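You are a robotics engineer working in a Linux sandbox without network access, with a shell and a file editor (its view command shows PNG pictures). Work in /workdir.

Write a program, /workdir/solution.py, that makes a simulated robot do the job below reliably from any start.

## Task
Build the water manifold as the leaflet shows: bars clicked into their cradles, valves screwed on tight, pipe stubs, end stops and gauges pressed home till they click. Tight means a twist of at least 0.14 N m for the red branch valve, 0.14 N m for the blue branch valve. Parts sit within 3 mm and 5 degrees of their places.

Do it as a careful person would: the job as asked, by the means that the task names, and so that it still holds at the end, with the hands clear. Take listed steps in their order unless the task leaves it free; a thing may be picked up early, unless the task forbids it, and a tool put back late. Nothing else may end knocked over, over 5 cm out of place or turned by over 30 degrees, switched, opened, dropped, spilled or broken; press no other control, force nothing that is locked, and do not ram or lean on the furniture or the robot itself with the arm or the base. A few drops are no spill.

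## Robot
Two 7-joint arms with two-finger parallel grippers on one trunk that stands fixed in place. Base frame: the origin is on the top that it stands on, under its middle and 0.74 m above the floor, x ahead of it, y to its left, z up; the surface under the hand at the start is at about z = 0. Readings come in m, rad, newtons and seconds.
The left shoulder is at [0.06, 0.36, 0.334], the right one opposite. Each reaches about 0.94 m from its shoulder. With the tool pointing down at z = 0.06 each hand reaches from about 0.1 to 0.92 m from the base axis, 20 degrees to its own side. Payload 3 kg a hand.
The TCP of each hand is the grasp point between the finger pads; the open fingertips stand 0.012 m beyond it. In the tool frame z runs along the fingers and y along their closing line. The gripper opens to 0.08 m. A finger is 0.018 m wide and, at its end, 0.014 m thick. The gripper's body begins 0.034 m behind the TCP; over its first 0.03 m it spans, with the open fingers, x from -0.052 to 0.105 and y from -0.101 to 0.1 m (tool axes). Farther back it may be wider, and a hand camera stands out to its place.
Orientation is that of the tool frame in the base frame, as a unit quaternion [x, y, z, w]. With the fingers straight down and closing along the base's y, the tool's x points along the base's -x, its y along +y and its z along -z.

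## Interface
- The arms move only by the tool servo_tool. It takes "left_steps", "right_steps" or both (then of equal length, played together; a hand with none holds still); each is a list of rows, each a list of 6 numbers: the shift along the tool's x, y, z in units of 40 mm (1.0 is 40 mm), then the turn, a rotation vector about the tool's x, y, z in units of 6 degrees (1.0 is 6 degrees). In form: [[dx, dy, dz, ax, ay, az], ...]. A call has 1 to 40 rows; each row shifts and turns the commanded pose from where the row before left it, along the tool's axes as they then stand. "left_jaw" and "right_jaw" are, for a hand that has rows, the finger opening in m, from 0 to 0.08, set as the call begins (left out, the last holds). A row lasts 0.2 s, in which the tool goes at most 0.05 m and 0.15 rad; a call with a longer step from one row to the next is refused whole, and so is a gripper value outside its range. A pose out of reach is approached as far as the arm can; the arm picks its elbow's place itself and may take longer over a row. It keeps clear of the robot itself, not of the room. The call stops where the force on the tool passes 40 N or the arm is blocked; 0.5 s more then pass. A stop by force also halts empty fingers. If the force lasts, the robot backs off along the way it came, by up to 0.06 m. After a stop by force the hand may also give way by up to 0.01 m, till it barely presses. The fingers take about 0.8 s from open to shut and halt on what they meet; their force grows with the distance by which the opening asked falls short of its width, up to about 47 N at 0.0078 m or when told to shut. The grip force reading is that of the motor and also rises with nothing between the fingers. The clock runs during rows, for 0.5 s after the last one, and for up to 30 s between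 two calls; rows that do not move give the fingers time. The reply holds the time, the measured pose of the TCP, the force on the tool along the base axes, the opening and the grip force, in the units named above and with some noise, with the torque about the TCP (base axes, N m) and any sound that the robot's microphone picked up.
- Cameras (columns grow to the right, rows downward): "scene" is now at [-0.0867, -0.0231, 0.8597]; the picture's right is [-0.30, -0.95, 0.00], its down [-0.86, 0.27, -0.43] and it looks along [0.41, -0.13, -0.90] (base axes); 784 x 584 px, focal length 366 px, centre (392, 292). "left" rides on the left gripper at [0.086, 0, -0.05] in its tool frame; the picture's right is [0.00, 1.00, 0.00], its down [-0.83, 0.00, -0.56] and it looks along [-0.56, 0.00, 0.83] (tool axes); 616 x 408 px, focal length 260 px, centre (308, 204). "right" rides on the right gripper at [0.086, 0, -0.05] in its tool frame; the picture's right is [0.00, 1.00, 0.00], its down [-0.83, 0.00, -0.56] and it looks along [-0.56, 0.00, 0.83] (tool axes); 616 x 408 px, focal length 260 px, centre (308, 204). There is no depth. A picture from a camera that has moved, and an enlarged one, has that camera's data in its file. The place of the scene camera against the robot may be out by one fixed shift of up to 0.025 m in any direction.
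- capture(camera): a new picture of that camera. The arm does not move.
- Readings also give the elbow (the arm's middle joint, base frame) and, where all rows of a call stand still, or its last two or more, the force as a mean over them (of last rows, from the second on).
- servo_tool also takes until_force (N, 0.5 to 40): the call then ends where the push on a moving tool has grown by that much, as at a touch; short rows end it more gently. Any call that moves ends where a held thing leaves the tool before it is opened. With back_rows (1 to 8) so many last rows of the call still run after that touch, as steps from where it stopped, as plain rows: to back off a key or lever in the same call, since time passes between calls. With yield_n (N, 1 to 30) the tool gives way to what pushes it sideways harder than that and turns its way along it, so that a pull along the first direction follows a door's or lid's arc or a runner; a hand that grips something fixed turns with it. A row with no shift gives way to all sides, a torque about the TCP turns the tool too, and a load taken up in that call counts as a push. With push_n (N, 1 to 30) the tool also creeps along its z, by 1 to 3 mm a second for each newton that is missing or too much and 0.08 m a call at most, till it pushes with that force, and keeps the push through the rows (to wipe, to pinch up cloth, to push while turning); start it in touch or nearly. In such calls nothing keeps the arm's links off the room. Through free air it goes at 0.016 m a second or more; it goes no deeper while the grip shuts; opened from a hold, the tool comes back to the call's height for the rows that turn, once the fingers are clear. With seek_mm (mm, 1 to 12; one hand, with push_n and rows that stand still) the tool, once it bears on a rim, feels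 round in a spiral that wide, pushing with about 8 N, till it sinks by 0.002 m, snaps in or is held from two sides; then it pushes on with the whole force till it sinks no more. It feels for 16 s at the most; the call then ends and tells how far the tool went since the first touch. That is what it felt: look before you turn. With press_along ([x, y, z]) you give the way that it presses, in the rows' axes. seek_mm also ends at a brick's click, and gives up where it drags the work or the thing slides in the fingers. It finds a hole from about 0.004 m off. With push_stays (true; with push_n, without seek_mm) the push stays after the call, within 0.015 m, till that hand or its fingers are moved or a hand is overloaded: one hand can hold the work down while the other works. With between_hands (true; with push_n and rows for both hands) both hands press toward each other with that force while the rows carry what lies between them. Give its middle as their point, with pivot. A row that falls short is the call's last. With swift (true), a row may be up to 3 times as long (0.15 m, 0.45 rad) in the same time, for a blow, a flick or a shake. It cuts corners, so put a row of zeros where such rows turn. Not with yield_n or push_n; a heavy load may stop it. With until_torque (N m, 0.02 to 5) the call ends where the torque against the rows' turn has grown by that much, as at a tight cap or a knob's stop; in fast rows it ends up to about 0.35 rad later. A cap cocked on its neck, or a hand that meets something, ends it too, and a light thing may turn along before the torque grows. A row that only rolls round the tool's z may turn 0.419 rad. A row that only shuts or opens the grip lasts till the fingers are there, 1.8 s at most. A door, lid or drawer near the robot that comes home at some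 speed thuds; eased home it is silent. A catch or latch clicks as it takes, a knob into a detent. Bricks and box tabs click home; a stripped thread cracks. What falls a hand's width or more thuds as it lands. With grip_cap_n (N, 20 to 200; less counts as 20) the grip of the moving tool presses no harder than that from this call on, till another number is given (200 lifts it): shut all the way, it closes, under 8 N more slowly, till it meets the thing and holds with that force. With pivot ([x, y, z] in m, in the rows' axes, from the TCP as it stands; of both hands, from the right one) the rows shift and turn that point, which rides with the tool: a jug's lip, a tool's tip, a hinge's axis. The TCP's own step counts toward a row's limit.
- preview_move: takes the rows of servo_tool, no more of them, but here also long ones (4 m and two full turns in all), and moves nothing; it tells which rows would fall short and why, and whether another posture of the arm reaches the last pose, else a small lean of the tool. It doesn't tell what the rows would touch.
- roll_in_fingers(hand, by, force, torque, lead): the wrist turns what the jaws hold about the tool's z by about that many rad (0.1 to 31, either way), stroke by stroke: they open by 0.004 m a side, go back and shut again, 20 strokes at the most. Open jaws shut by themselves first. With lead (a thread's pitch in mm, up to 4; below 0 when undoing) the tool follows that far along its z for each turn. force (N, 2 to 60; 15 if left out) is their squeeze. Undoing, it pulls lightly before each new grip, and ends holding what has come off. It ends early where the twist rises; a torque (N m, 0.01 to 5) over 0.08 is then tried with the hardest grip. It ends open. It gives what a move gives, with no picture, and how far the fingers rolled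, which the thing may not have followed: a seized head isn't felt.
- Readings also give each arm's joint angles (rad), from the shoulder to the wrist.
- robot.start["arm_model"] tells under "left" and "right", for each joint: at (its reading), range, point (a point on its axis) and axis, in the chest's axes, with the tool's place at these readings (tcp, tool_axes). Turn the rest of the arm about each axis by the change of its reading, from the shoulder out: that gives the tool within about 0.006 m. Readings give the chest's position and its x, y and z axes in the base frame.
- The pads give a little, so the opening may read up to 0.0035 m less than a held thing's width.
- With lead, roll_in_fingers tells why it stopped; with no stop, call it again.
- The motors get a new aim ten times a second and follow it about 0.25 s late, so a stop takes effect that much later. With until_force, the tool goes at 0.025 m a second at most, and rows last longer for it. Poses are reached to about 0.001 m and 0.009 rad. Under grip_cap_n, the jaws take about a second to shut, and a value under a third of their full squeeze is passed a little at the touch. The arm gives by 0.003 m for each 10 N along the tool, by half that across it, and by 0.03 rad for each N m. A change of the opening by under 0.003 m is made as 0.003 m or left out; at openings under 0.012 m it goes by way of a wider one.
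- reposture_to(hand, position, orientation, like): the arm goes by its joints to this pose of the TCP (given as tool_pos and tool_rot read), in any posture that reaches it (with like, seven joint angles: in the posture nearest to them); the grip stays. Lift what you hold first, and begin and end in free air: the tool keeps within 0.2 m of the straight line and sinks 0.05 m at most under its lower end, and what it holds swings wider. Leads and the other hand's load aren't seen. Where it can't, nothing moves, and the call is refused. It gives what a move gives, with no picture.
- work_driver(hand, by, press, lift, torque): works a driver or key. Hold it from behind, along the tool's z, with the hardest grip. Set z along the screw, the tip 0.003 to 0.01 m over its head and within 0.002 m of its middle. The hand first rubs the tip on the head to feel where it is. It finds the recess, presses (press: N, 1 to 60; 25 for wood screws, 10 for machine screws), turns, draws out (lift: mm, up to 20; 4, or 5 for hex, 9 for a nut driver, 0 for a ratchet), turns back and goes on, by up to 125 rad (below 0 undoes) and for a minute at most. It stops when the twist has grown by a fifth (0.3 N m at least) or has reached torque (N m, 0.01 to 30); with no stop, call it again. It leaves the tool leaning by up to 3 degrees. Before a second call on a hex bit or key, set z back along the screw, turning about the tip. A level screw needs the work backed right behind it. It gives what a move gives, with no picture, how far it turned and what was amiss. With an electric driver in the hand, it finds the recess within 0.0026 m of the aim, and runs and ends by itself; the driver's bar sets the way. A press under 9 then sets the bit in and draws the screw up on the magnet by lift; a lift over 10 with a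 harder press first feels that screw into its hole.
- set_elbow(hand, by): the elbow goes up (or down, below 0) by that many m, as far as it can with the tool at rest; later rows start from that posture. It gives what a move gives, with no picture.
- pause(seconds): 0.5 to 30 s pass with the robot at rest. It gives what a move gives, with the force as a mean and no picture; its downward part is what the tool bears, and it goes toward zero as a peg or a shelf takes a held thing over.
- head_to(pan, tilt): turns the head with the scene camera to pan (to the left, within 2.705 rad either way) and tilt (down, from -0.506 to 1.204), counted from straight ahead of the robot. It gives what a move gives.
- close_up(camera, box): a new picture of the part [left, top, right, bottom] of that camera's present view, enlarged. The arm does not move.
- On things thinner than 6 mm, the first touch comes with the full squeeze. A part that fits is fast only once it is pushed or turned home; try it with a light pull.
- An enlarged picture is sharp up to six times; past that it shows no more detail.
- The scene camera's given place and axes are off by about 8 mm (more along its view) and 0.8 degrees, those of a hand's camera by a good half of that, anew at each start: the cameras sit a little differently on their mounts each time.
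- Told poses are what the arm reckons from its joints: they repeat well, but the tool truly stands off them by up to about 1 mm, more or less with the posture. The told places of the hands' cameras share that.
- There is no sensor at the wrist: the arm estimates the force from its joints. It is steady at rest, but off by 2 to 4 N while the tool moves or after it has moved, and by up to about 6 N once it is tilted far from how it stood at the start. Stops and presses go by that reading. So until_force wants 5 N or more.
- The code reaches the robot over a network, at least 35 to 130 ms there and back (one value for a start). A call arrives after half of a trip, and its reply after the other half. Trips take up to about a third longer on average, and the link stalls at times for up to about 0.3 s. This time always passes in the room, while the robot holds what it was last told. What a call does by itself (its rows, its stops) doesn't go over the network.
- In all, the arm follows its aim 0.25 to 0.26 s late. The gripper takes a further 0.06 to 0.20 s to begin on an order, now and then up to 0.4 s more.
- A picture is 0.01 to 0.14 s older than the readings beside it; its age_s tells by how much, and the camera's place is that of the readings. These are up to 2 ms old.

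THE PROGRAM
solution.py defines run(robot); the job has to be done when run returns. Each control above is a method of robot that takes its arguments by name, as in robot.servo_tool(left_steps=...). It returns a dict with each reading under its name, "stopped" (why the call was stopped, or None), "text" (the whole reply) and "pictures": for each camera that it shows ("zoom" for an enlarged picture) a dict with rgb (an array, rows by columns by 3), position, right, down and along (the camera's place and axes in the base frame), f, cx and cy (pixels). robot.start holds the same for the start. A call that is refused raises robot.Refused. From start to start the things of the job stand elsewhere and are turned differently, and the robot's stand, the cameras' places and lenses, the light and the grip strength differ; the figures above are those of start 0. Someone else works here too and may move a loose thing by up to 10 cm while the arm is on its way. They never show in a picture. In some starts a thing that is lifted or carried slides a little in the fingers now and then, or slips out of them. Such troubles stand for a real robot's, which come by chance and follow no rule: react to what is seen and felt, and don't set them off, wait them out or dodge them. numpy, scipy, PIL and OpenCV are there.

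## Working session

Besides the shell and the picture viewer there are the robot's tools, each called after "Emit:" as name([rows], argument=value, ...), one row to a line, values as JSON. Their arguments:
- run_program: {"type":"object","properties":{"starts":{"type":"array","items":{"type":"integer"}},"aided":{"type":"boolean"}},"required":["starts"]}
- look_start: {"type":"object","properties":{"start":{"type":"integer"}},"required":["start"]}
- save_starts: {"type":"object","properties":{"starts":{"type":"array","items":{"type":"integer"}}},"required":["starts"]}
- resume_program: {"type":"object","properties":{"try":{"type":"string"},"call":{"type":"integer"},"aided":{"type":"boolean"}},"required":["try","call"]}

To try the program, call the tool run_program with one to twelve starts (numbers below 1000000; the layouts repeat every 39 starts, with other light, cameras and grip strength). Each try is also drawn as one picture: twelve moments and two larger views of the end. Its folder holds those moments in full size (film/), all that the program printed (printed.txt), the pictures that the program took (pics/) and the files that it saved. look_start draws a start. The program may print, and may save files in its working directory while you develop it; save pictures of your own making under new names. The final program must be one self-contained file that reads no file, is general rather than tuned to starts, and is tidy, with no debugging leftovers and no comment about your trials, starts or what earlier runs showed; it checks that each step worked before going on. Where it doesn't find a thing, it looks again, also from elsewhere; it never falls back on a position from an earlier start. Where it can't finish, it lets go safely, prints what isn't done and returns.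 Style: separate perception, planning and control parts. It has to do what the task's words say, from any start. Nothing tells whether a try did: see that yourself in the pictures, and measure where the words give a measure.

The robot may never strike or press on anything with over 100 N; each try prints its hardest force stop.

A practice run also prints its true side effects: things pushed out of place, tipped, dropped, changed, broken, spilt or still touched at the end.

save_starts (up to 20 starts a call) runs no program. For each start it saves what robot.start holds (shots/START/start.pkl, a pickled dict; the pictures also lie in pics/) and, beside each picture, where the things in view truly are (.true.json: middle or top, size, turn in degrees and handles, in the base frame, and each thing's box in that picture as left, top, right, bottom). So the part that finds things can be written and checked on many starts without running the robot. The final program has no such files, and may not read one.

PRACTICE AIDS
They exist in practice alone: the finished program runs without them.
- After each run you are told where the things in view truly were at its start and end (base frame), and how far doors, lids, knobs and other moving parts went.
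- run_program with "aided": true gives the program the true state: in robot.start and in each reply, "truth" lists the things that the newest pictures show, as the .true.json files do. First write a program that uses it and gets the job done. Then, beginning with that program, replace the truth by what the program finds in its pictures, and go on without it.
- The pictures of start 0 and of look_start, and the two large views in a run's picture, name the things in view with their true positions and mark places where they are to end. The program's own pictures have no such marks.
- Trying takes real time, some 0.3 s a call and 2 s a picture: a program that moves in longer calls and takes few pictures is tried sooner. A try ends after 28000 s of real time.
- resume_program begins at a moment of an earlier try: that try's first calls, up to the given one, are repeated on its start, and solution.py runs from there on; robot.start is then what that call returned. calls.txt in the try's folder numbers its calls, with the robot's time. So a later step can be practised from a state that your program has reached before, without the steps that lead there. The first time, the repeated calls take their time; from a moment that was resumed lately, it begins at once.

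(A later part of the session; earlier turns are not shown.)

```bash
cd /workdir; cat src/00_head.py src/10_solids.py src/12_parts.py; cat dev/trace.py dev/x4.py
```

```text
"""Builds the water manifold of the leaflet with a two-armed robot."""
import functools
import itertools
from collections import Counter
from dataclasses import dataclass, replace

import cv2
import numpy as np
from scipy.spatial import ConvexHull, KDTree
from scipy.spatial.transform import Rotation

MM = 0.001
DEG = np.pi / 180
HANDS = ("left", "right")
EX, EY, EZ = np.eye(3)
ALL_ROUND = np.arange(24) * 15 * DEG


def other(hand):
    return HANDS[hand == "left"]


# ======================================================================================
# Geometry
# ======================================================================================

def without(things, thing):
    return [t for t in things if t is not thing]


def unit(v):
    v = np.asarray(v, float)
    return v / np.maximum(np.linalg.norm(v, axis=-1, keepdims=True), 1e-12)


def wrap(angle):
    return (angle + np.pi) % (2 * np.pi) - np.pi


def rot(axis, angle):
    """Rotation matrices about one unit axis, for one angle or an array of them."""
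    k = np.array([[0, -axis[2], axis[1]], [axis[2], 0, -axis[0]], [-axis[1], axis[0], 0]])
    a = np.asarray(angle, float)[..., None, None]
    return np.eye(3) + np.sin(a) * k + (1 - np.cos(a)) * (k @ k)


def frame(R=np.eye(3), p=(0, 0, 0)):
    """4 x 4 poses from rotations and positions."""
    R, p = np.asarray(R, float), np.asarray(p, float)
    T = np.zeros(np.broadcast_shapes(R.shape[:-2], p.shape[:-1]) + (4, 4))
    T[..., :3, :3], T[..., :3, 3], T[..., 3, 3] = R, p, 1
    return T


def shift(x=0.0, y=0.0, z=0.0):
    return frame(p=(x, y, z))


def spin(axis, angle, point=(0, 0, 0)):
    """Poses that turn about the line through a point."""
    R = rot(axis, angle)
    return frame(R, np.asarray(point, float) - R @ np.asarray(point, float))


def turn_onto(u, v):
    """The least turn that brings one direction onto another."""
    return spin(unit(np.cross(u, v)), np.arccos(np.clip(unit(u) @ unit(v), -1, 1)))


def twist(v):
    """The pose of a small step: three shifts and a rotation vector."""
    return frame(Rotation.from_rotvec(v[3:]).as_matrix(), v[:3])


def inverse(T):
    Rt = np.swapaxes(T[..., :3, :3], -1, -2)
    return frame(Rt, -(Rt @ T[..., :3, 3:])[..., 0])


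def carry(T, points):
    """Points (n x 3, or a single one) moved by one pose or a stack of poses."""
    points = np.asarray(points, float)
    if points.ndim == 1:
        return T[..., :3, :3] @ points + T[..., :3, 3]
    return points @ np.swapaxes(T[..., :3, :3], -1, -2) + T[..., None, :3, 3]


def rotvec(R):
    return Rotation.from_matrix(R).as_rotvec()


def gap(A, B):
    """Distance and angle between two poses."""
    return np.linalg.norm(A[:3, 3] - B[:3, 3]), np.linalg.norm(rotvec(A[:3, :3].T @ B[:3, :3]))


def between(A, B, n):
    """n poses on the straight way from A to B, the last being B."""
    s = np.arange(1, n + 1)[:, None] / n
    turn = Rotation.from_rotvec(s * rotvec(A[:3, :3].T @ B[:3, :3])).as_matrix()
    return frame(A[:3, :3] @ turn, A[:3, 3] + s * (B[:3, 3] - A[:3, 3]))


def within(points, area, margin=0.0):
    """Whether points lie over an area, given by two corners, and this far from its edge."""
    xy = np.asarray(points)[..., :2]
    return ((xy > np.add(area[0], margin)) & (xy < np.subtract(area[1], margin))).all(-1)


def heading(v):
    return np.arctan2(v[1], v[0])


def flat(angle):
    return np.array([np.cos(angle), np.sin(angle), 0.0])


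def pointing_down(yaw):
    """Tool axes with the fingers straight down; the hand camera looks toward the yaw."""
    return rot(EZ, yaw) @ np.diag([-1.0, 1.0, -1.0])


def raised(T, height):
    return shift(z=height) @ T


# ======================================================================================
# Shapes (built in mm, kept in m)
# ======================================================================================

BENCH, WOOD, BRASS, RED, BLUE, WHITE, GREY = range(7)
ANY = 7  # a surface whose colour tells nothing


class Solid:
    """A convex body of one colour."""

    def __init__(self, colour, corners):
        self.colour, self.corners = colour, np.asarray(corners, float) * MM
        hull = ConvexHull(self.corners)
        self.planes = np.unique(hull.equations.round(7) + 0.0, axis=0)
        self.faces = self.corners[hull.simplices]

    def surface(self, spacing):
        """Points all over the surface, those on the rims of the faces first."""
        rims, inside = [self.corners], []
        for face in self.faces:
            n = int(np.linalg.norm(face - np.roll(face, 1, 0), axis=1).max() / spacing) + 2
            i, j = np.triu_indices(n + 1)
            weights = np.c_[i, j - i, n - j] / n
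            rims.append(weights[weights.min(1) == 0] @ face)
            inside.append(weights[weights.min(1) > 0] @ face)
        return np.concatenate(rims + inside)


def box(colour, x, y, z, pose=np.eye(4)):
    return Solid(colour, carry(pose, list(itertools.product(x, y, z))))


def lathe(colour, profile, sides=24, pose=np.eye(4)):
    """A body of revolution about z from (radius, z) pairs."""
    a = np.arange(sides) * 2 * np.pi / sides
    rings = [np.stack([r * np.cos(a), r * np.sin(a), np.full(sides, z)], -1) for r, z in profile]
    return Solid(colour, carry(pose, np.concatenate(rings)))


def rod(colour, radius, z0, z1, sides=24, pose=np.eye(4)):
    return lathe(colour, [(radius, z0), (radius, z1)], sides, pose)


class Shape:
    """A set of solids that move together."""

    def __init__(self, solids, spacing=4 * MM):
        self.solids, self.spacing = solids, spacing
        self.colours = np.array([s.colour for s in solids])
        self.corners = np.concatenate([s.corners for s in solids])
        self.middle = (self.corners.min(0) + self.corners.max(0)) / 2
        self.radius = np.linalg.norm(self.corners - self.middle, axis=1).max()
        most = max(len(s.planes) for s in solids)
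        self.planes = np.array([np.resize(s.planes, (most, 4)) for s in solids])

    def points(self):
        """Evenly spread points of the surface."""
        points = np.concatenate([s.surface(self.spacing) for s in self.solids])
        return points[np.unique(np.floor(points / self.spacing), axis=0, return_index=True)[1]]

    def cores(self):
        """Points well inside the solids."""
        return np.concatenate([0.3 * s.corners[::1 + len(s.corners) // 12] + 0.7 * s.corners.mean(0) for s in self.solids])

    def distance(self, points):
        """How far points in the shape's frame lie outside it; near its edges this errs low."""
        heights = self.planes[..., :3] @ points.T + self.planes[..., 3:]
        return heights.max(1).min(0)

    def hit(self, origin, rays):
        """Distance along each unit ray to each solid, inf where it misses."""
        slope = self.planes[..., :3] @ rays.T
        height = (self.planes[..., :3] @ origin + self.planes[..., 3])[..., None]
        t = -height / np.where(np.abs(slope) < 1e-9, 1e-9, slope)
        enter = np.where(slope < -1e-9, t, -np.inf).max(1)
        leave = np.where(slope < -1e-9, np.inf, t).min(1)
        return np.where((enter < leave) & (enter > 0), enter, np.inf).T


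# ======================================================================================
# The things of the job
# ======================================================================================

ROWS = {RED: -47.3 * MM, BLUE: 47.3 * MM}  # the bars' places across the board
BOARD_TOP, CRADLE_FLOOR = 12 * MM, 20 * MM
STUD_PITCH = 80 * MM
BAR_TOP, STUD_TOP, VALVE_TOP = 28 * MM, 40 * MM, 58 * MM
RACK_HOLES, RACK_FLOOR, RACK_TOP = (-60 * MM, 0.0, 60 * MM), 5 * MM, 25 * MM
LENGTHS = {"short stub": 70 * MM, "long stub": 100 * MM}
PARTS = Counter({("end stop", BRASS): 4, ("gauge", WHITE): 2, **{
    (kind, colour): count for colour in ROWS for kind, count in
    (("bar", 1), ("valve", 3), ("short stub", 2), ("long stub", 1))}})
ROUND = ("short stub", "long stub", "end stop", "gauge")
ON_SIDE = spin(EY, np.pi / 2)  # lays a thing's z along x


def board_shape():
    solids = [box(WOOD, (-88.3, 88.3), (-150, 150), (0, 12))]
    for (colour, x), end in itertools.product(ROWS.items(), (1, -1)):
        at = shift(x / MM)
        solids += [box(colour, (-19, 19), (end * 90.8, end * 120.4), (12, 19.5), at),
                   box(colour, (-19, 19), (end * 116, end * 120.4), (19.5, 30.3), at)]
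        solids += [box(colour, (side * 14.8, side * 19), (end * 90.8, end * 116), (19.5, 35), at) for side in (1, -1)]
    return Shape(solids, 5 * MM)


def bar_shape(colour):
    ends = (-114, -50, -30, 30, 50, 114)
    section = [(side * y, 14 + up * z) for y, z in ((14, 11.5), (13.3, 13.3), (11.5, 14)) for side in (1, -1) for up in (1, -1)]
    solids = [Solid(colour if k % 2 else BRASS, [(x, y, z) for x in ends[k:k + 2] for y, z in section]) for k in range(5)]
    return Shape(solids + [rod(BRASS, 10.25, 28, 40, 16, shift(x)) for x in (-80, 0, 80)])


def valve_shape(colour):
    """The lever stands out along x."""
    return Shape([rod(BRASS, 16.17, 0, 14, 6), rod(BRASS, 12.9, 14, 39), rod(BRASS, 12, 39, 53.3),
                  rod(colour, 12.6, 53.3, 58), rod(BRASS, 9.6, 57, 58.1),
                  rod(ANY, 8, 57.5, 58.2, 12), rod(ANY, 10.5, -0.05, 1, 12),
                  rod(BRASS, 4.2, 12, 18, 8, shift(z=28) @ ON_SIDE),
                  Solid(colour, [(x, y * (5 - cut), 28 + z * (15.3 - cut)) for x, cut in
                                 ((18, 1.2), (19.3, 0), (22.9, 0), (24.2, 1.2)) for y in (1, -1) for z in (1, -1)])])


def leaflet_shape():
    """The card, which faces -x, and the room that its easel takes."""
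    card = box(WHITE, (0, 1), (-214, 214), (0, 306), shift(z=2) @ spin(EY, 30 * DEG))
    easel = Solid(ANY, [(x, y, z) for x, z in ((2, 0), (155, 265), (170, 0)) for y in (-212, 212)])
    return Shape([card, easel], 8 * MM)


def arm_foot_shape():
    """The fixed foot of an arm with the column above it, a little larger than it is."""
    plate = [(x, side * y, z) for x, y in ((78, 20), (60, 55), (10, 83), (-60, 100), (-160, 66))
             for side in (1, -1) for z in (0, 25)]
    hood = lathe(ANY, [(74, 0), (74, 60), (64, 145)], 16).corners / MM
    return Shape([Solid(ANY, np.r_[plate, hood, [(-130, 55, 115), (-130, -55, 115)]]), rod(ANY, 63, 145, 250, 16)], 7 * MM)


def mast_shape():
    """The post of the scene camera, with room for its head."""
    neck = Solid(ANY, [(x, y, z) for front, z in ((42, 70), (16, 220)) for x in (-170, front) for y in (-40, 40)])
    return Shape([rod(ANY, 54, 0, 70, 12), neck, box(ANY, (-170, 20), (-40, 40), (220, 700)),
                  box(ANY, (-200, 40), (-130, 130), (700, 960))], 12 * MM)


@functools.cache
def shape_of(kind, colour):
    if kind in LENGTHS:
        length = LENGTHS[kind] / MM
        return Shape([rod(colour, 8, 0, length), rod(ANY, 6, -0.02, 1, 12), rod(ANY, 6, length - 1, length + 0.02, 12)], 3 * MM)
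    return {"board": board_shape,
            "leaflet": leaflet_shape,
            "arm foot": arm_foot_shape,
            "mast": mast_shape,
            "clutter": lambda: Shape([box(ANY, (-60, 840), (-950, 950), (105, 110))], 25 * MM),
            "back of the bench": lambda: Shape([Solid(ANY, [(x, y, z) for y in (-620, 620) for x, z in
                                                            ((500, 110), (590, 275), (840, 275))])], 25 * MM),
            "bar": lambda: bar_shape(colour),
            "valve": lambda: valve_shape(colour),
            "rack": lambda: Shape([box(WOOD, (-85.3, 85.3), (-22.8, 22.8), (0, 24.5))]),
            "end stop": lambda: Shape([rod(ANY, 12.4, 0, 3.5), lathe(BRASS, [(12.3, 3.5), (12.4, 22.5), (10.2, 25)])]),
            "gauge": lambda: Shape([rod(ANY, 12.4, 0, 3.5), rod(BRASS, 12.2, 3.5, 25), rod(ANY, 20.9, 25, 39),
                                    rod(WHITE, 20.5, 39, 40)])}[kind]()


@dataclass
class Rest:
    """A way to rest on the bench, with the range of its distinct turns and a step through them."""
    pose: np.ndarray
    turns: float
    step: float


@functools.cache
def rest_poses(kind):
    def resting(turn, turns=2 * np.pi, step=15 * DEG):
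        shape = shape_of(kind, RED)
        x, y, _ = carry(turn, shape.middle)
        return Rest(shift(-x, -y, -carry(turn, shape.corners)[:, 2].min()) @ turn, turns, step)
    upright, over = np.eye(4), spin(EX, np.pi)
    if kind == "bar":
        return [resting(upright, np.pi, 4 * DEG), resting(spin(EX, np.pi / 2), step=4 * DEG)]
    if kind == "valve":
        return [resting(upright, step=30 * DEG), resting(over, step=30 * DEG)] + [
            resting(ON_SIDE @ spin(EZ, roll * DEG)) for roll in (90, -90, 150, -150, 60, -60)]
    if kind in LENGTHS:
        return [resting(ON_SIDE, np.pi, 8 * DEG), resting(upright, DEG)]
    if kind in ("end stop", "gauge"):
        tilt = spin(EY, -19 * DEG if kind == "gauge" else 0)
        return [resting(upright, DEG), resting(over, DEG), resting(tilt @ ON_SIDE, step=20 * DEG)]
    return [resting(upright, np.pi, 5 * DEG) if kind == "rack" else resting(upright, step=6 * DEG)]


@dataclass(eq=False)
class Thing:
    """Something in the room, with its pose in the base frame."""
    kind: str
    colour: int
    pose: np.ndarray
    shape: Shape = None

    def __post_init__(self):
        self.shape = self.shape or shape_of(self.kind, self.colour)

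    def __str__(self):
        return {RED: "red ", BLUE: "blue "}.get(self.colour, "") + self.kind

    @property
    def middle(self):
        return carry(self.pose, self.shape.middle)

    @property
    def axis(self):
        return self.pose[:3, 2]

    @property
    def points(self):
        return carry(self.pose, self.shape.points)

    @property
    def racked(self):
        return self.kind in LENGTHS and self.axis[2] > 0.9 and self.pose[2, 3] > RACK_FLOOR / 2


@functools.cache
def hand_shape(opening_mm):
    """The gripper in the tool's frame: two fingers, body, box and camera."""
    solids = []
    for side in (1, -1):
        def finger(outline):
            return Solid(ANY, [(x * half, side * (opening_mm / 2 + y), z) for half, y, z in outline for x in (1, -1)])
        solids += [finger([(9, y, z) for y in (0, 14.3) for z in (-6, 12)]),
                   finger([(9.5, 4, -6), (9.5, 15.5, -2), (10.5, 26.5, -20), (10.5, 26.5, -34), (10.5, 9, -34)])]
    return Shape(solids + [box(ANY, (-21, 21), (-104, 104), (-112, -34)), box(ANY, (-53, -21), (-17, 17), (-82, -44)),
                           box(ANY, (21, 80), (-6, 6), (-100, -68)),
                           box(ANY, (-13, 13), (-15, 15), (-13, 13), shift(93, 0, -66) @ spin(EY, -34 * DEG))])


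# ---------------- development tracing ----------------
import time,pickle,traceback,os
_L=open('log.txt','w');_J={}
def _log(*a):
    t=_J['job'].body.reading['t'] if _J else 0
    print('%6.1f #%d'%(t,_J.get('n',0)),*a,file=_L,flush=True)
def _mm(v): return np.round(np.asarray(v)*1000,1).tolist()
def _dg(v): return np.round(np.asarray(v)/DEG,1).tolist()
def _d(A,B):
    D=inverse(A)@B;return _mm(D[:3,3]),_dg(rotvec(D[:3,:3]))
def _wrap(cls,name,before=None,after=None):
    old=getattr(cls,name)
    def new(self,*a,**k):
        c=before(self,*a,**k) if before else None
        r=old(self,*a,**k)
        if after: after(self,c,r,*a,**k)
        return r
    setattr(cls,name,new)
def _wire(v,things,name):
    im=np.ascontiguousarray(v.rgb[...,::-1])
    for t in things:
        P,n,i=outline(v,t,things,count=500)
        for u in v.project(P).round().astype(int): im[u[1],u[0]]=(0,255,0)
    cv2.imwrite('o%04d_%s.jpg'%(_J['n'],name),im)
class _R:
    def __init__(s,r): s.r=r;s.start=r.start;s.Refused=r.Refused
    def __getattr__(s,n):
        f=getattr(s.r,n)
        def g(**k):
            _J['n']=_J.get('n',0)+1
            try: r=f(**k)
            except s.r.Refused as e: _J['n']-=1;_log('REFUSED',n,str(e)[:40]);raise
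            for p in (r.get('pictures') or {}).values(): p['nums']=[_J.get('p',0)];_J['p']=_J.get('p',0)+1
            if n=='roll_in_fingers' or r.get('heard') or r.get('stopped'):
                h=k.get('hand') or ('left' if 'left_steps' in k else 'right')
                st=str(r.get('stopped'));st=st.replace('the force on the tool changed by as much as was asked','touch').split(';')[0][-70:]
                _log('   ',n[:5],st,'heard',r.get('heard'),'pos',_mm(r.get(h+'_tool_pos',0)),'F',r.get(h+'_force'),'w',r.get(h+'_gripper_width'),*(('rolled',r.get('fingers rolled'),r.get('strokes'),'M',r.get(h+'_moment')) if n[0:2]=='ro' else ()))
            return r
        return g
def _scene(j): return [(t.kind,t.colour,t.pose) for t in j.scene.things]
_wrap(Pilot,'survey',None,lambda s,c,r:(_log('survey',len(s.scene.loose),'missing',dict(s.scene.missing()),'board',_mm(s.scene.board.pose[:3,3]),[_mm(c.on_tool[:3,3]) for c in s.cameras.values()]),pickle.dump(_scene(s),open('scene.pkl','wb'))))
_wrap(Pilot,'look_over',lambda s,p:_log('LOOK_OVER',_mm(p)))
_wrap(Pilot,'look_everywhere',lambda s,p:_log('LOOK_EVERYWHERE',dict(s.scene.missing())))
_wrap(Planner,'next_move',lambda s,p:time.process_time(),lambda s,c,m,p:(_log('PLAN',p.part,'%.0fs'%(time.process_time()-c),*((m.hand,m.way,m.thing,_mm(m.thing.middle),'w',_mm(m.grasp.width),'lean',_dg([lean_of(m.pick.tool),lean_of(m.drop.tool)]),'to',_mm(m.drop.tool[:3,3]),'cost %.1f'%m.cost) if m else ('NONE',))),pickle.dump(_scene(s),open('scene_last.pkl','wb'))))
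_fp=Body.fine_picture
def _fine(s,h): p=_fp(s,h);p['nums']=list(range(p['nums'][0],p['nums'][0]+4));return p
Body.fine_picture=_fine
def _cv(s,c,v,shot): v.spec=(shot.picture.get('nums'),None,s.cast,[carry(shot.tool,f.corners) for f in hand_shape(round(shot.opening/MM)).solids[:4]],shot.balls);v.cam=s
_wrap(Camera,'view',None,_cv)
_D=open('dump.pkl','wb')
def _dump(tag,views,things,extra): pickle.dump((tag,_J['n'],[(v.spec[0],v.pose)+v.spec[2:] for v in views],[(t.kind,t.colour,t.pose) for t in things],extra),_D);_D.flush()
def _str(s,c,r,views,*a):
    new=[t for t in s.loose if t not in c[0]];_log('  STRAYS %.0fs'%(time.process_time()-c[1]),[(str(t),_mm(t.middle),t.pose[2,:3].round(2).tolist()) for t in new],'missing',dict(s.missing()))
    if views: _wire(views[0],s.things,'stray')
_wrap(Scene,'add_strays',lambda s,v,*a:(_dump('stray',v,s.things,a),(list(s.loose),time.process_time()))[1],_str)
_wrap(Scene,'confirm',None,lambda s,c,r,t,v:r or (_log('  UNCONFIRMED',t,_mm(t.middle)),_wire(v[0],s.things,'unconf')))
def _upd(s,c,r,views,*a):
    new=[t for t in s.loose if t not in c];gone=[t for t in c if t not in s.loose]
    if a and views and (new or gone):
        _log('  update new',[(str(t),_mm(t.middle),round(t.axis[2],1)) for t in new],'gone',[(str(t),_mm(t.middle)) for t in gone]);_wire(views[0],s.things,'upd')
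_wrap(Scene,'update',lambda s,v,*a:(_dump('update',v,s.things,a[:2]),list(s.loose))[1],_upd)
_wrap(Fitter,'approach',None,lambda s,c,r,m:_log('  approach',None if r is None else _d(m.grasp.tool,r)))
_wrap(Fitter,'take',None,lambda s,c,r,m,t:_log('  took w',s.body.width(m.hand),s.body.reading[m.hand+'_gripper_force']))
_fih=fit_in_hand
def fit_in_hand(thing,tool,w,views,others):
    p=thing.pose;_dump('hold',views,others,(thing.kind,thing.colour,p,tool,w));r=_fih(thing,tool,w,views,others);D=inverse(tool)@thing.pose@inverse(p)@tool
    _log('  hold %.2f'%r,_mm(D[:3,3]),_dg(rotvec(D[:3,:3])));_J['views']=views;_wire(views[-1],[thing]+others,'hold');return r
def _aim(s,c,r,p):
    _J['home']=r;part=r@s.hold;_log('  aim part-nominal',_mm(part[:3,3]-p.part.pose[:3,3]),'tool',_mm(r[:3,3]))
_wrap(Fitter,'aim',None,_aim)
_wrap(Fitter,'seek',None,lambda s,c,r,h,home:_log('  SEEK left',_mm(r),_mm(s.body.tool(h)[:3,3]-home[:3,3])))
_wrap(Fitter,'press',None,lambda s,c,r,h,z,*m:_log('  press',r,'F',(s.body.force(h)-z).round(0).tolist(),'zero',z.round(0).tolist()))
def _rel(s,lift):
    if s.move.way=='mount' and 'home' in _J: _log('  release at home+',_mm(s.body.tool(s.move.hand)[:3,3]-_J['home'][:3,3]),_d(_J['home'],s.body.tool(s.move.hand))[1])
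_wrap(Fitter,'release',_rel)
_wrap(Fitter,'press_home',lambda s,p,c:_log('PRESS_HOME',p,s.body.clicks,c))
_wrap(Job,'undo',lambda s,p:_log('UNDO',p.part,_mm(p.part.middle)))
_wrap(Screwer,'study',None,lambda s,c,r:_log('  valve %.2f'%r[1],*_d(s.valve.pose,r[0].pose)))
_wrap(Screwer,'screw',lambda s:_log('SCREW',s.valve,_mm(s.valve.pose[:3,3])),lambda s,c,r:_log('  screwed',s.place.tight,round(s.place.turns,2)))
_wrap(Planner,'pressing_station',None,lambda s,c,r,p:_log('  pressing',r and (r.hand,_mm(carry(inverse(p.pose),r.tool[:3,3])),_dg(lean_of(r.tool)),round(r.cost,1))))
def _guard(s,p):
    if time.process_time()-_J['c0']>900 or time.time()-_J['t0']>7000: raise RuntimeError('dev guard')
_wrap(Job,'fetch',_guard)
_wrap(Planner,'next_move',_guard)
_wrap(Planner,'turning_station',None,lambda s,c,r,*a:_log('  turning',r and (r[0].hand,_dg(r[1:]),round(r[0].cost,1))))
_wrap(Fitter,'put_on',None,lambda s,c,r,p,a:_log('  on: aside',_mm(a),'side',r[2],'above',_mm(s.body.tool(s.move.hand)[2,3]-r[1]),'F',(s.body.force(s.move.hand)-r[0]).round(1).tolist()))
_wrap(Fitter,'seat',None,lambda s,c,r,p,z,f:r or _log('  NOT SEATED',_mm(s.body.tool(s.move.hand)[2,3]-f)))
_wrap(Body,'reaches',None,lambda s,c,r,h,g:r or _log('  NO REACH',h,_mm(g[:3,3]),s.posture(h).tolist()))
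def _sw(s,c,r,h,q,*a):
    if np.abs(s.posture(h)-q).max()>.3: _log('  POSTURE OFF',h,q.round(2).tolist(),s.posture(h).round(2).tolist())
_wrap(Body,'swing',None,_sw)
_C=open('calls.pkl','wb')
def _call(s,c,r,name,**k):
    pickle.dump((_J['n'],name,k,{a:b for a,b in r.items() if a not in('pictures','text')}),_C);_C.flush()
_wrap(Body,'call',None,_call)
_wrap(Job,'recover',lambda s,h,e:_log('SETBACK',h,e,'w',s.body.width(h)))
def run(robot):
    t0=_J['t0']=time.time();_J['c0']=time.process_time();job=_J['job']=Job(_R(robot))
    try: job.work()
    except Exception as e: _log('CRASH',traceback.format_exc());print('CRASH',repr(e))
    job.finish();_log('END',[str(p.part) for p in job.places if not p.done],'real',round(time.time()-t0),'cpu',round(time.process_time()))
_ls=leaflet_steps
def leaflet_steps(b):
    c=BLUE if int(b.pose[1,3]*1e3//25)%2 else RED
    out=[p for p in _ls(b) if p.part.kind=='bar' or (p.part.kind=='valve' and p.part.colour==c)]
    for p,a in zip(out[2:],(40,-100,25)): p.off=a*DEG
    return out
_g=Place.goals.fget
Place.goals=property(lambda s:_g(s)@spin(EZ,getattr(s,'off',0.)))
def _pop(job,place):
    body=job.body;S=Screwer(job.fitter,place);hand=S.hand;job.fitter.go(S.station,S.OPENING);seen,_=S.study();_log('  FINAL YAW',_d(place.part.pose,seen.pose)[1][2])
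    S.come_down(seen,S.back+.3);body.stay(hand,2);z=body.force(hand);body.stay(hand,jaw=0.0);c=body.clicks;way=body.tool(hand)[:3,1];k=0
    for k in range(1,14):
        if body.nudge(hand,way*.8*MM) or body.clicks<c or abs((z-body.force(hand))@way)>30: break
    f=(z-body.force(hand))@way;body.stay(hand,jaw=.045);job.fitter.lift(hand,.05);_log('POP',c-body.clicks,k,round(f,1));return body.clicks<c
def _try(job,place,spots,name):
    global BAR_SPOTS
    old=BAR_SPOTS;BAR_SPOTS=[tuple(np.array(s)*MM) for s in spots] if spots else old;c=job.body.clicks
    job.press(place.bar,c+1);BAR_SPOTS=old;_log('RECLICK',name,job.body.clicks>c);return job.body.clicks>c
_V=[('stud0',[(0,0,40)]),('side',[(x,y,28) for x in(40,-40) for y in (8,-8)]),('stud80',[(80,0,40),(-80,0,40)]),('end',[(110,0,28),(-110,0,28)])]
_f=Job.fasten
def _fasten(s,place):
    k=s.places.index(place);Screwer.RISE=0. if k==4 else 4.5*MM
    _f(s,place)
    if k<2 or not place.done: return
    for i in {2:(0,2,3),3:(1,),4:(1,)}[k]:
        if not _pop(s,place): break
        for name,spots in _V[i:]+_V[:i]:
            if _try(s,place,spots,name): break
        else: raise Setback('no re-click')
Job.fasten=_fasten
```

```bash
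cd /workdir; cat src/20_view.py src/24_fit.py; cat dev/common.py; cat dev/t_sq.py
```

```text
# ======================================================================================
# Perception: pictures
# ======================================================================================

def soft(x):
    return np.clip(0.5 + x, 0, 1)


def chroma(rgb):
    """Log ratios of red and blue to green, and the smoothed picture."""
    smooth = cv2.GaussianBlur(rgb.astype(np.float32), (0, 0), 0.8)
    log = np.log(smooth + 6)
    return log[..., 0] - log[..., 1], log[..., 2] - log[..., 1], smooth


def colour_cast(pictures):
    """How much greener than usual a camera shows the bench top, which is the greenest of all it sees."""
    r, b = (np.concatenate([c.ravel() for c in channel]) for channel in zip(*(chroma(p["rgb"])[:2] for p in pictures)))
    green = (-r - 0.6 * b)[np.abs(b + 0.08) < 0.15]
    return float(np.median(green[green > np.percentile(green, 90) - 0.08])) - 0.155


def classify(rgb, cast):
    """The share of each colour class in each pixel; glare may be brass as well as wood."""
    r, b, smooth = chroma(rgb)
    r, b, level = r + 0.6 * cast, b + 0.66 * cast, smooth.mean(-1) + 6
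    glare = soft((smooth[..., :2].min(-1) - 228) / 20)
    share = np.zeros((7,) + r.shape, np.float32)
    rest = np.ones_like(r)
    for colour, evidence in ((RED, (r + 0.3 * b - 0.32) / 0.16), (BLUE, (b - 0.5 * r - 0.36) / 0.2),
                             (BRASS, (0.5 * r - b - 0.45 * np.maximum(r, 0) - 0.43) / 0.1),
                             (BENCH, (-r - 0.6 * b - 0.07 - 0.4 * glare) / 0.06), (WOOD, (r - b - 0.2) / 0.1)):
        share[colour] = rest * soft(evidence)
        rest = rest - share[colour]
    share[BRASS] += glare * share[WOOD]
    small = [cv2.resize(m, None, fx=0.125, fy=0.125, interpolation=cv2.INTER_AREA)
             for m in (share[BENCH] * level, share[BENCH])]
    lit, weight = (cv2.GaussianBlur(m, (0, 0), len(m) / 8) + 0.02 * m.mean() for m in small)
    bench = cv2.resize((lit + 0.01) / (weight + 1e-4), r.shape[::-1])
    share[WHITE] = rest * np.maximum(soft((level / bench - 1.2) / 0.4), glare)
    share[GREY] = rest - share[WHITE]
    return share


class View:
    """A picture, with the pose of its camera."""

    def __init__(self, picture, pose, cast=0.0):
        self.pose = pose
        self.f, self.centre = picture["f"], np.array([picture["cx"], picture["cy"]]) - 0.5
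        self.rgb = picture["rgb"]
        self.share = (255 * classify(self.rgb, cast)).clip(0, 255).round().astype(np.uint8)
        self.size = np.array(self.rgb.shape[1::-1])
        self.screen = np.full(self.rgb.shape[:2], np.inf, np.float32)

    @property
    def eye(self):
        return self.pose[:3, 3]

    def local(self, points):
        return (np.asarray(points) - self.eye) @ self.pose[:3, :3]

    def project(self, points):
        p = self.local(points)
        return p[..., :2] / np.maximum(p[..., 2:], 0.005) * self.f + self.centre

    def rays(self, pixels):
        xy = (np.asarray(pixels) - self.centre) / self.f
        return unit(np.concatenate([xy, np.ones_like(xy[..., :1])], -1) @ self.pose[:3, :3].T)

    def contains(self, pixels, border=0):
        return ((pixels >= border) & (pixels <= self.size - 1 - border)).all(-1)

    def mask_robot(self, fingers, balls):
        """Notes where the hand's own fingers and other parts of the robot hide the room."""
        self.screen[:] = np.inf
        depths = self.local(balls[:, :3])[:, 2]
        for k in np.argsort(-depths):
            if depths[k] > balls[k, 3] + 0.02:
                cv2.circle(self.screen, self.project(balls[k, :3]).astype(int).tolist(),
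                           int(balls[k, 3] * self.f / depths[k]), float(np.linalg.norm(balls[k, :3] - self.eye)), -1)
        for corners in fingers:
            ring = cv2.convexHull(self.project(corners).astype(np.int32))
            cv2.fillConvexPoly(self.screen, ring, 0.0)
            cv2.polylines(self.screen, [ring], True, 0.0, int(0.03 * self.f))

    def shows(self, points, border=0):
        """Whether points lie in the picture with nothing of the robot before them."""
        pixels = self.project(points)
        u, v = np.moveaxis(np.clip(pixels.round(), 0, self.size - 1).astype(int), -1, 0)
        return self.contains(pixels, border) & (self.screen[v, u] > np.linalg.norm(points - self.eye, axis=-1))

    def steep(self, points):
        """Whether the camera looks down on points steeply enough to tell where they lie."""
        return unit(self.eye - points)[..., 2] > 0.4

    def sample(self, pixels):
        """Colour shares at an array (n x m x 2) of pixel places."""
        where = np.ascontiguousarray(pixels, np.float32)
        return np.stack([cv2.remap(layer, where, None, cv2.INTER_LINEAR, borderMode=cv2.BORDER_REPLICATE)
                         for layer in self.share], -1) / np.float32(255)

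    def trace(self, pixels, things):
        """What each pixel meets first: distance, index of the thing (-1: none), solid, colour."""
        rays = self.rays(pixels)
        depth = np.full(len(rays), np.inf)
        owner, solid = np.full((2, len(rays)), -1)
        colour = np.full(len(rays), BENCH)
        for k, thing in enumerate(things):
            to_middle = thing.middle - self.eye
            near = np.flatnonzero(to_middle @ to_middle - (rays @ to_middle) ** 2 < thing.shape.radius ** 2)
            if len(near):
                t = thing.shape.hit(carry(inverse(thing.pose), self.eye), rays[near] @ thing.pose[:3, :3])
                first = t.min(1) < depth[near]
                near, t = near[first], t[first]
                depth[near], owner[near], solid[near] = t.min(1), k, t.argmin(1)
                colour[near] = thing.shape.colours[solid[near]]
        return depth, owner, solid, colour


# ======================================================================================
# Perception: fitting shapes to the colour edges of pictures
# ======================================================================================

FROM_AFAR = np.array([12, 8, 5, 3, 1.5, 0.8]) * MM  # how far off borders are sought, round by round


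def outline(view, thing, others, count=260):
    """Visible colour borders of a thing: points, their normals in the picture, inner colours."""
    starts, ends, solids = [], [], []
    for k, solid in enumerate(thing.shape.solids):
        corners = carry(thing.pose, solid.corners)
        if solid.colour != ANY and view.local(corners)[:, 2].min() > 0.01:
            ring = corners[cv2.convexHull(view.project(corners).astype(np.float32), returnPoints=False)[:, 0]]
            starts.append(ring), ends.append(np.roll(ring, -1, 0)), solids.append(np.full(len(ring), k))
    if not starts:
        return np.zeros((0, 3)), np.zeros((0, 2)), np.zeros(0, int)
    starts, ends, solids = np.concatenate(starts), np.concatenate(ends), np.concatenate(solids)
    step = view.project(ends) - view.project(starts)
    length = np.linalg.norm(step, axis=1) + 1e-9
    total = np.cumsum(length)
    along = np.arange(1, total[-1], max(total[-1] / (2 * count), 2.0))
    edge = np.searchsorted(total, along)
    points = ends[edge] - (ends - starts)[edge] * ((total[edge] - along) / length[edge])[:, None]
    normals = unit(step[edge, ::-1] * [1, -1])
    pixels = view.project(points)
    keep = view.shows(points, 4)
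    points, normals, pixels, solids = points[keep], normals[keep], pixels[keep], solids[edge][keep]
    things = [thing] + [o for o in others if o is not thing]
    n = len(points)
    depth, owner, solid, colour = view.trace(
        np.concatenate([pixels - 0.7 * normals, pixels + 0.7 * normals, pixels + 3 * normals]), things)
    inner, outer, beyond = colour[:n], colour[n:2 * n], colour[2 * n:]
    covered = (owner[n:2 * n] > 0) & (depth[n:2 * n] < depth[:n] - 2 * MM)
    keep = (owner[:n] == 0) & (solid[:n] == solids) & (inner != outer) & (inner != beyond) & ~covered
    return points[keep], normals[keep], inner[keep]


def edge_offsets(view, points, normals, inner, reach):
    """How far along its normal each border really lies (pixels), and how clear it is (0..1)."""
    span = max(reach * view.f / np.median(view.local(points)[:, 2]), 3.0)
    steps = np.linspace(-1.25 * span, 1.25 * span, 2 * int(min(1.25 * span, 30) + 1) + 1)
    profile = view.sample(view.project(points)[:, None] + steps[:, None] * normals[:, None])
    profile = np.take_along_axis(profile, inner[:, None, None], 2)[..., 0]
    fall = profile[:, :-1] - profile[:, 1:]
    places = (steps[:-1] + steps[1:]) / 2
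    wide = cv2.boxFilter(fall, -1, (5, 1), normalize=False, borderType=cv2.BORDER_CONSTANT)
    best = (wide * (1 - 0.5 * (places / span) ** 2)).argmax(1)
    window = np.maximum(fall, 0) * (np.abs(np.arange(len(places)) - best[:, None]) <= 3) + 1e-9
    return (window * places).sum(1) / window.sum(1), wide[np.arange(len(best)), best].clip(0, 1)


def edge_terms(view, thing, others, reach):
    """Least-squares terms of a thing's borders: misfit (m), weight, and its slope in a base twist."""
    points, normals, inner = outline(view, thing, others)
    if len(points) < 6:
        return np.zeros(0), np.zeros(0), np.zeros((0, 6))
    offsets, clear = edge_offsets(view, points, normals, inner, reach)
    p = view.local(points)
    misfit = offsets * p[:, 2] / view.f
    across = np.c_[normals, -(normals * p[:, :2]).sum(1) / p[:, 2]] @ view.pose[:3, :3].T
    scale = max(0.35 * reach, 0.8 * np.median(p[:, 2]) / view.f)
    weight = soft((clear - 0.4) / 0.4) / (1 + (misfit / scale) ** 2) ** 2
    return misfit, weight, np.c_[across, np.cross(points, across)]


def twist_basis(anchor):
    """Matrix that turns a twist in the anchor's frame into a twist in the base frame."""
    R, p = anchor[:3, :3], anchor[:3, 3]
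    return np.block([[R, np.cross(p, R.T).T], [np.zeros((3, 3)), R]])


def fit(thing, views, others, anchor, spread, reaches=(6 * MM, 3 * MM, 1.5 * MM, 0.8 * MM)):
    """Moves a thing till its borders lie on those of the pictures; gives the share that does.

    `spread` tells how far it is expected to shift along and turn about the anchor's axes.
    """
    start, spread = thing.pose, np.r_[spread, 0.4 * MM]  # the last unknown lets all borders swell alike
    state, support = np.zeros(7), 0.0
    for reach in reaches:
        for _ in range(2):
            terms = [edge_terms(view, thing, others, reach) for view in views]
            misfit, weight, slope = (np.concatenate(t) for t in zip(*terms))
            if len(misfit) < 6:
                return 0.0
            basis = twist_basis(anchor @ frame(p=state[:3]))
            J = np.c_[slope @ basis, np.ones(len(misfit))] * spread
            w = weight / (0.25 * reach) ** 2 * min(1.0, 40 / len(misfit))
            scaled = np.divide(state, spread, out=np.zeros(7), where=spread > 0)
            state += spread * np.linalg.solve(J.T @ (J * w[:, None]) + np.eye(7), J.T @ (w * (misfit - state[6])) - scaled)
            thing.pose = anchor @ twist(state[:6]) @ inverse(anchor) @ start
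            support = float((weight > 0.03).mean())
    return support


def fit_on_bench(thing, views, others, reaches=(6 * MM, 3 * MM, 1.5 * MM)):
    """Fits a thing that can only slide and turn on a level surface."""
    round_ = thing.kind in ROUND and abs(thing.axis[2]) > 0.99
    spread = (0.01, 0.01, 0, 0, 0, 0 if round_ else 0.2)
    return fit(thing, views, others, frame(p=thing.middle), spread, reaches)


def fit_freely(thing, views, others):
    """Fits a thing that may lie anyhow to views from several sides."""
    return fit(thing, views, others, frame(p=thing.middle), (0.01, 0.01, 0.01, 0.3, 0.3, 0.3), FROM_AFAR)


def fit_in_hand(thing, tool, width, views, others):
    """Fits a held thing, which may have slid or turned between the pads; gives the share of borders found."""
    closing = tool[:3, 1]
    along = unit(np.cross(np.cross(closing, thing.axis if abs(thing.axis @ closing) < 0.7 else tool[:3, 2]), closing))
    anchor = frame(np.c_[np.cross(closing, along), closing, along], tool[:3, 3])
    swivels = thing.kind == "valve" or (thing.kind == "bar" and width < BAR_TOP - 4 * MM)
    roll, start = 0.15 if swivels else 0.01 * (thing.kind == "bar"), thing.pose
    best = fit(thing, views, others, anchor, (1 * MM, 0.5 * MM, 0.7 * MM, 0.002, 0.004, roll))
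    for turn in np.array([0, 15, -15] if swivels else [0]) * DEG:
        slipped = Thing(thing.kind, thing.colour, spin(along, turn, tool[:3, 3]) @ start)
        support = fit(slipped, views, others, anchor, (4 * MM, 1 * MM, 5 * MM, 0.01, 0.15, roll), FROM_AFAR)
        if support > best + 0.05:
            thing.pose, best = slipped.pose, support
    return best


# Borders of light and dark at a finger's pad (mm, y from its face): two ends, a count, and the way to the dark side.
PAD_BORDERS = [((8.75, 9.45, -4.5), (8.75, 9.35, 9), 16, -EY), ((8.75, 1.5, 10.55), (8.75, 8.5, 10.55), 6, -EZ),
               ((8.75, 10.5, 10.55), (8.75, 13, 10.55), 3, EZ), ((-8.75, 1.5, -5.95), (-8.75, 7.5, -5.95), 6, EZ)]


def fit_to_fingers(pictures, opening, on_tool):
    """Shifts a hand camera's pose on the tool till the fingers' pads lie where its pictures show them."""
    grey = np.mean([picture["rgb"].mean(-1) for picture in pictures], axis=0, dtype=np.float32)
    level, view = np.sqrt(cv2.GaussianBlur(grey, (0, 0), 0.8)), View(pictures[0], on_tool)
    borders = [(side * (point * MM + opening / 2 * EY), side * dark) for a, b, count, dark in PAD_BORDERS
               for point in np.linspace(a, b, count) for side in np.array([(1, 1, 1), (1, -1, 1)])]
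    points, darker = np.swapaxes(borders, 0, 1)
    best = np.zeros(3)
    for step, count in ((1 * MM, 15), (0.3 * MM, 5), (0.08 * MM, 5)):
        tries = best + step * np.array(list(itertools.product(range(-count, count + 1), repeat=3)))
        light, dark = (cv2.remap(level, view.project(points + side * max(step, 0.25 * MM) * darker - tries[:, None])
                                 .astype(np.float32), None, cv2.INTER_LINEAR) for side in (-1, 1))
        best = tries[(light - dark).sum(1).argmax()]
    return shift(*best) @ on_tool


def fit_to_board(views, board, on_tool):
    """Turns a hand camera's pose about the TCP till its views agree on the board, which is fitted too."""
    spread = np.array([0.01, 0.01, 0.01, 0.02, 0.02, 0.05, 0.4 * MM])  # the camera's turn, the board's move, a swell
    tools, start, state = [view.pose @ inverse(on_tool) for view in views], board.pose, np.zeros(7)
    for reach in np.repeat((12 * MM, 6 * MM, 3 * MM, 1.5 * MM), 3):
        H, g = np.eye(7), -state / spread
        for view, tool in zip(views, tools):
            view.pose = tool @ twist(np.r_[0, 0, 0, state[:3]]) @ on_tool
            misfit, weight, slope = edge_terms(view, board, [], reach)
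            J = np.c_[-slope @ twist_basis(tool)[:, 3:], slope @ twist_basis(board.pose)[:, [0, 1, 5]], np.ones(len(slope))]
            w = weight / (0.25 * reach) ** 2 * 40 / max(len(misfit), 40)
            H, g = H + (J * spread).T @ (J * spread * w[:, None]), g + (J * spread).T @ (w * (misfit - state[6]))
        state = state + spread * np.linalg.solve(H, g)
        board.pose = start @ twist(np.r_[state[3:5], 0, 0, 0, state[5]])
    return twist(np.r_[0, 0, 0, state[:3]]) @ on_tool


# How well a seen colour (column) bears out an expected one (row).
LIKENESS = np.array([[1, -1, -1, -1, -1, -1, 0],
                     [-1, 1, 0, 0, 0, 0, 0],
                     [-1, 0, 1, -0.7, -1, -0.3, -0.2],
                     [-1, 0, -0.7, 1, -1, -0.5, -0.3],
                     [-1, -1, -1, -1, 1, -0.5, -0.3],
                     [-1, -1, -1, -1, -1, 1, 0.2],
                     [0, 0, 0, 0, 0, 0, 0],
                     [0, 0, 0, 0, 0, 0, 0]], np.float32)
TELLING = np.array([0, 1, 1, 2.5, 2.5, 1, 0, 0], np.float32)  # the weight of each colour


def agreement(thing, views, others):
    """How well the pictures bear a thing out (-1..1), and how much of it they show (m2, share).

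    Where another thing of the same colour stands behind it, a picture tells nothing.
    """
    others, points = without(others, thing), thing.points[::5]
    score = area = shown = 0.0
    for view in views:
        pixels = view.project(np.r_[points, carry(thing.pose, thing.shape.corners)])
        in_frame = (view.contains(pixels[:len(points)]) & (view.local(points)[:, 2] > 0.01)).mean()
        if in_frame < 0.05:
            continue
        low, high = np.maximum(pixels.min(0), 0), np.minimum(pixels.max(0), view.size - 1)
        step = np.sqrt(np.prod(high - low) / 900)
        grid = np.stack(np.meshgrid(*(np.arange(a, b, step) for a, b in zip(low, high))), -1).reshape(-1, 2)
        depth, _, _, colour = view.trace(grid, [thing])
        on = TELLING[colour] > 0
        grid, depth, colour = grid[on], depth[on], colour[on]
        other_depth, _, _, other_colour = view.trace(grid, others)
        seen = view.shows(view.eye + view.rays(grid) * depth[:, None]) & (depth < other_depth)
        telling = seen & (colour != other_colour)
        if telling.any():
            weight = (TELLING[colour] * (step * depth / view.f) ** 2)[telling]
            likeness = (view.sample(grid[None, telling])[0] * LIKENESS[colour[telling]]).sum(1).clip(-1, 1)
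            score, area, shown = score + weight @ likeness, area + weight.sum(), max(shown, in_frame * seen.mean())
    return score / max(area, 1e-9), area, shown
import sys,glob,json,pickle,time,os
sys.path.insert(0,'/workdir/dev')
from mont import mont,lab
for _f in sorted(glob.glob('/workdir/src/*.py')): exec(compile(open(_f).read(),_f,'exec'))
def loadpic(f):
    f=f.rsplit('.',1)[0] if f.endswith(('.png','.json')) else f
    d=json.load(open(f+'.json'))
    d={k:(np.array(v) if isinstance(v,list) else v) for k,v in d.items()}
    d['rgb']=np.ascontiguousarray(cv2.imread(f+'.png')[...,::-1]);return d
PAL=np.array([[60,90,60],[110,150,190],[0,220,255],[0,0,255],[255,60,0],[255,255,255],[110,110,110],[255,0,255]],float)
def showclass(v): return (np.moveaxis(v.share,0,-1)/255@PAL[:7]).clip(0,255).astype('u1')
def overlay(v,things,im=None,others=None,col=(0,255,0),k=1):
    im=np.ascontiguousarray(v.rgb[...,::-1]) if im is None else im
    if k!=1 and im.shape[1]==v.size[0]: im=cv2.resize(im,None,fx=k,fy=k,interpolation=cv2.INTER_CUBIC)
    for t in things:
        P,n,i=outline(v,t,others or things,count=900)
        for u in (v.project(P)+.5)*k-.5: im[int(round(u[1])),int(round(u[0]))]=col
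    return im
def wire(v,things,im=None,col=(255,0,255),k=1):
    im=np.ascontiguousarray(v.rgb[...,::-1]) if im is None else im
    if k!=1 and im.shape[1]==v.size[0]: im=cv2.resize(im,None,fx=k,fy=k,interpolation=cv2.INTER_CUBIC)
    for t in things:
        for s in t.shape.solids:
            c=carry(t.pose,s.corners)
            if v.local(c)[:,2].min()<0.005: continue
            u=cv2.convexHull(((v.project(c)+.5)*k-.5).astype('f4'))
            cv2.polylines(im,[(u*16).astype('i4')],True,col,1,cv2.LINE_AA,4)
    return im
def load_survey(d):
    D=pickle.load(open(d+'/survey.pkl','rb'))
    shots={h:[[Shot(dict(p,rgb=cv2.imdecode(p['rgb'],1)),o,b) for p,o,b in l] for l in D['shots'][h]] for h in HANDS}
    cams={}
    for h in HANDS:
        c=Camera.__new__(Camera);c.on_tool=D['on_tool'][h];c.mount=np.eye(4);c.cast=0.;cams[h]=c
    return D,shots,cams
def truth_of(s):
    out=[]
    for f in glob.glob('/workdir/shots/%d/pics/*.true.json'%(s%39)):
        for t in json.load(open(f))['things']:
            if not any(u['name']==t['name'] and np.linalg.norm(np.subtract(u['centre'],t['centre']))<0.005 for u in out): out.append(t)
    return out
def kind_of(name):
    w=name.split();return {'bar':'bar','valve':'valve','stub':w[0]+' stub','stop':'end stop','gauge':'gauge','holder':'rack'}.get(w[-1])
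def draw(things,k=500):
    im=np.zeros((int(.95*k),int(1.9*k),3),'u1');f=lambda p:np.c_[(0.95-p[:,1])*k,(0.82-p[:,0])*k]
    for t in things:
        for s in t.shape.solids:
            cv2.polylines(im,[(cv2.convexHull(f(carry(t.pose,s.corners)).astype('f4'))*16).astype('i4')],True,PAL[s.colour].tolist(),1,cv2.LINE_AA,4)
    return im
def load_scene(f,s):
    start=pickle.load(open('/workdir/shots/%d/start.pkl'%(s%39),'rb'));arms={h:Arm(start,h) for h in HANDS}
    sc=Scene([a.foot for a in arms.values()]);sc.unseen=[]
    for t in [Thing(*t) for t in pickle.load(open(f,'rb'))]:
        if t.kind=='board': sc.set_board(t)
        elif t.kind=='leaflet': sc.fixed.append(t)
        elif t.kind not in('mast','arm foot'): sc.loose.append(t)
    return arms,sc
np.set_printoptions(precision=3,suppress=True,linewidth=200)
def picture_of(d,nums):
    fs=sorted(glob.glob(d+'/pics/*.png'),key=lambda f:int(f.split('/')[-1].split('_')[0]))[3:];ps=[loadpic(fs[n]) for n in nums]
    if len(ps)==4: return {**ps[0],'rgb':np.vstack([np.hstack([ps[0]['rgb'],ps[1]['rgb']]),np.hstack([ps[2]['rgb'],ps[3]['rgb']])])}
    return ps[0]
def told(p): return frame(Rotation.from_matrix(np.transpose([p['right'],p['down'],p['along']])).as_matrix(),p['position'])
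def calls(d):
    out=[];f=open(d+'/calls.pkl','rb')
    while 1:
        try: out.append(pickle.load(f))
        except Exception: return out
def view_of(d,spec):
    nums,mount,cast,fingers,balls=spec;p=picture_of(d,nums);v=View(p,told(p)@mount if mount[2,2]>.9 else mount,cast);v.mask_robot(fingers,balls);return v
def crop(v,im,p,r=.06,n=300):
    u=v.project(p);h=max(int(r*v.f/v.local(p)[2]),10)
    M=np.array([[n/2/h,0,n/2-u[0]*n/2/h],[0,n/2/h,n/2-u[1]*n/2/h]]);return cv2.warpAffine(im,M,(n,n),flags=cv2.INTER_CUBIC)
def dumps(d):
    out=[];f=open(d+'/dump.pkl','rb')
    while 1:
        try: out.append(pickle.load(f))
        except Exception: return out
PARKED=PARKS[0]
from common import *
import re
for d in sorted(glob.glob('runs/%s_start*'%sys.argv[1])):
    C=calls(d);out=[]
    for l in open(d+'/log.txt'):
        m=re.match(r'\s*[\d.]+ #(\d+)   valve [\d.]+ \[.*, ([-\d.]+)\] \[.*, ([-\d.]+)\]',l)
        if not m: continue
        n,y=int(m[1]),float(m[3])
        seq=[c for c in C if n<c[0]<n+12]
        for i,c in enumerate(seq[:-1]):
            h=[h for h in HANDS if c[2].get(h+'_jaw')==0.0]
            if h:
                h=h[0];hd=heading(Rotation.from_quat(c[3][h+'_tool_rot']).as_matrix()[:,0])/DEG
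                out.append('%.0f:%+.0f w%.1f>%.1f'%(y,(hd-y+30)%60-30,c[3][h+'_gripper_width']*1e3,seq[i+1][3][h+'_gripper_width']*1e3));break
    print(d[9:],' | '.join(out))
```

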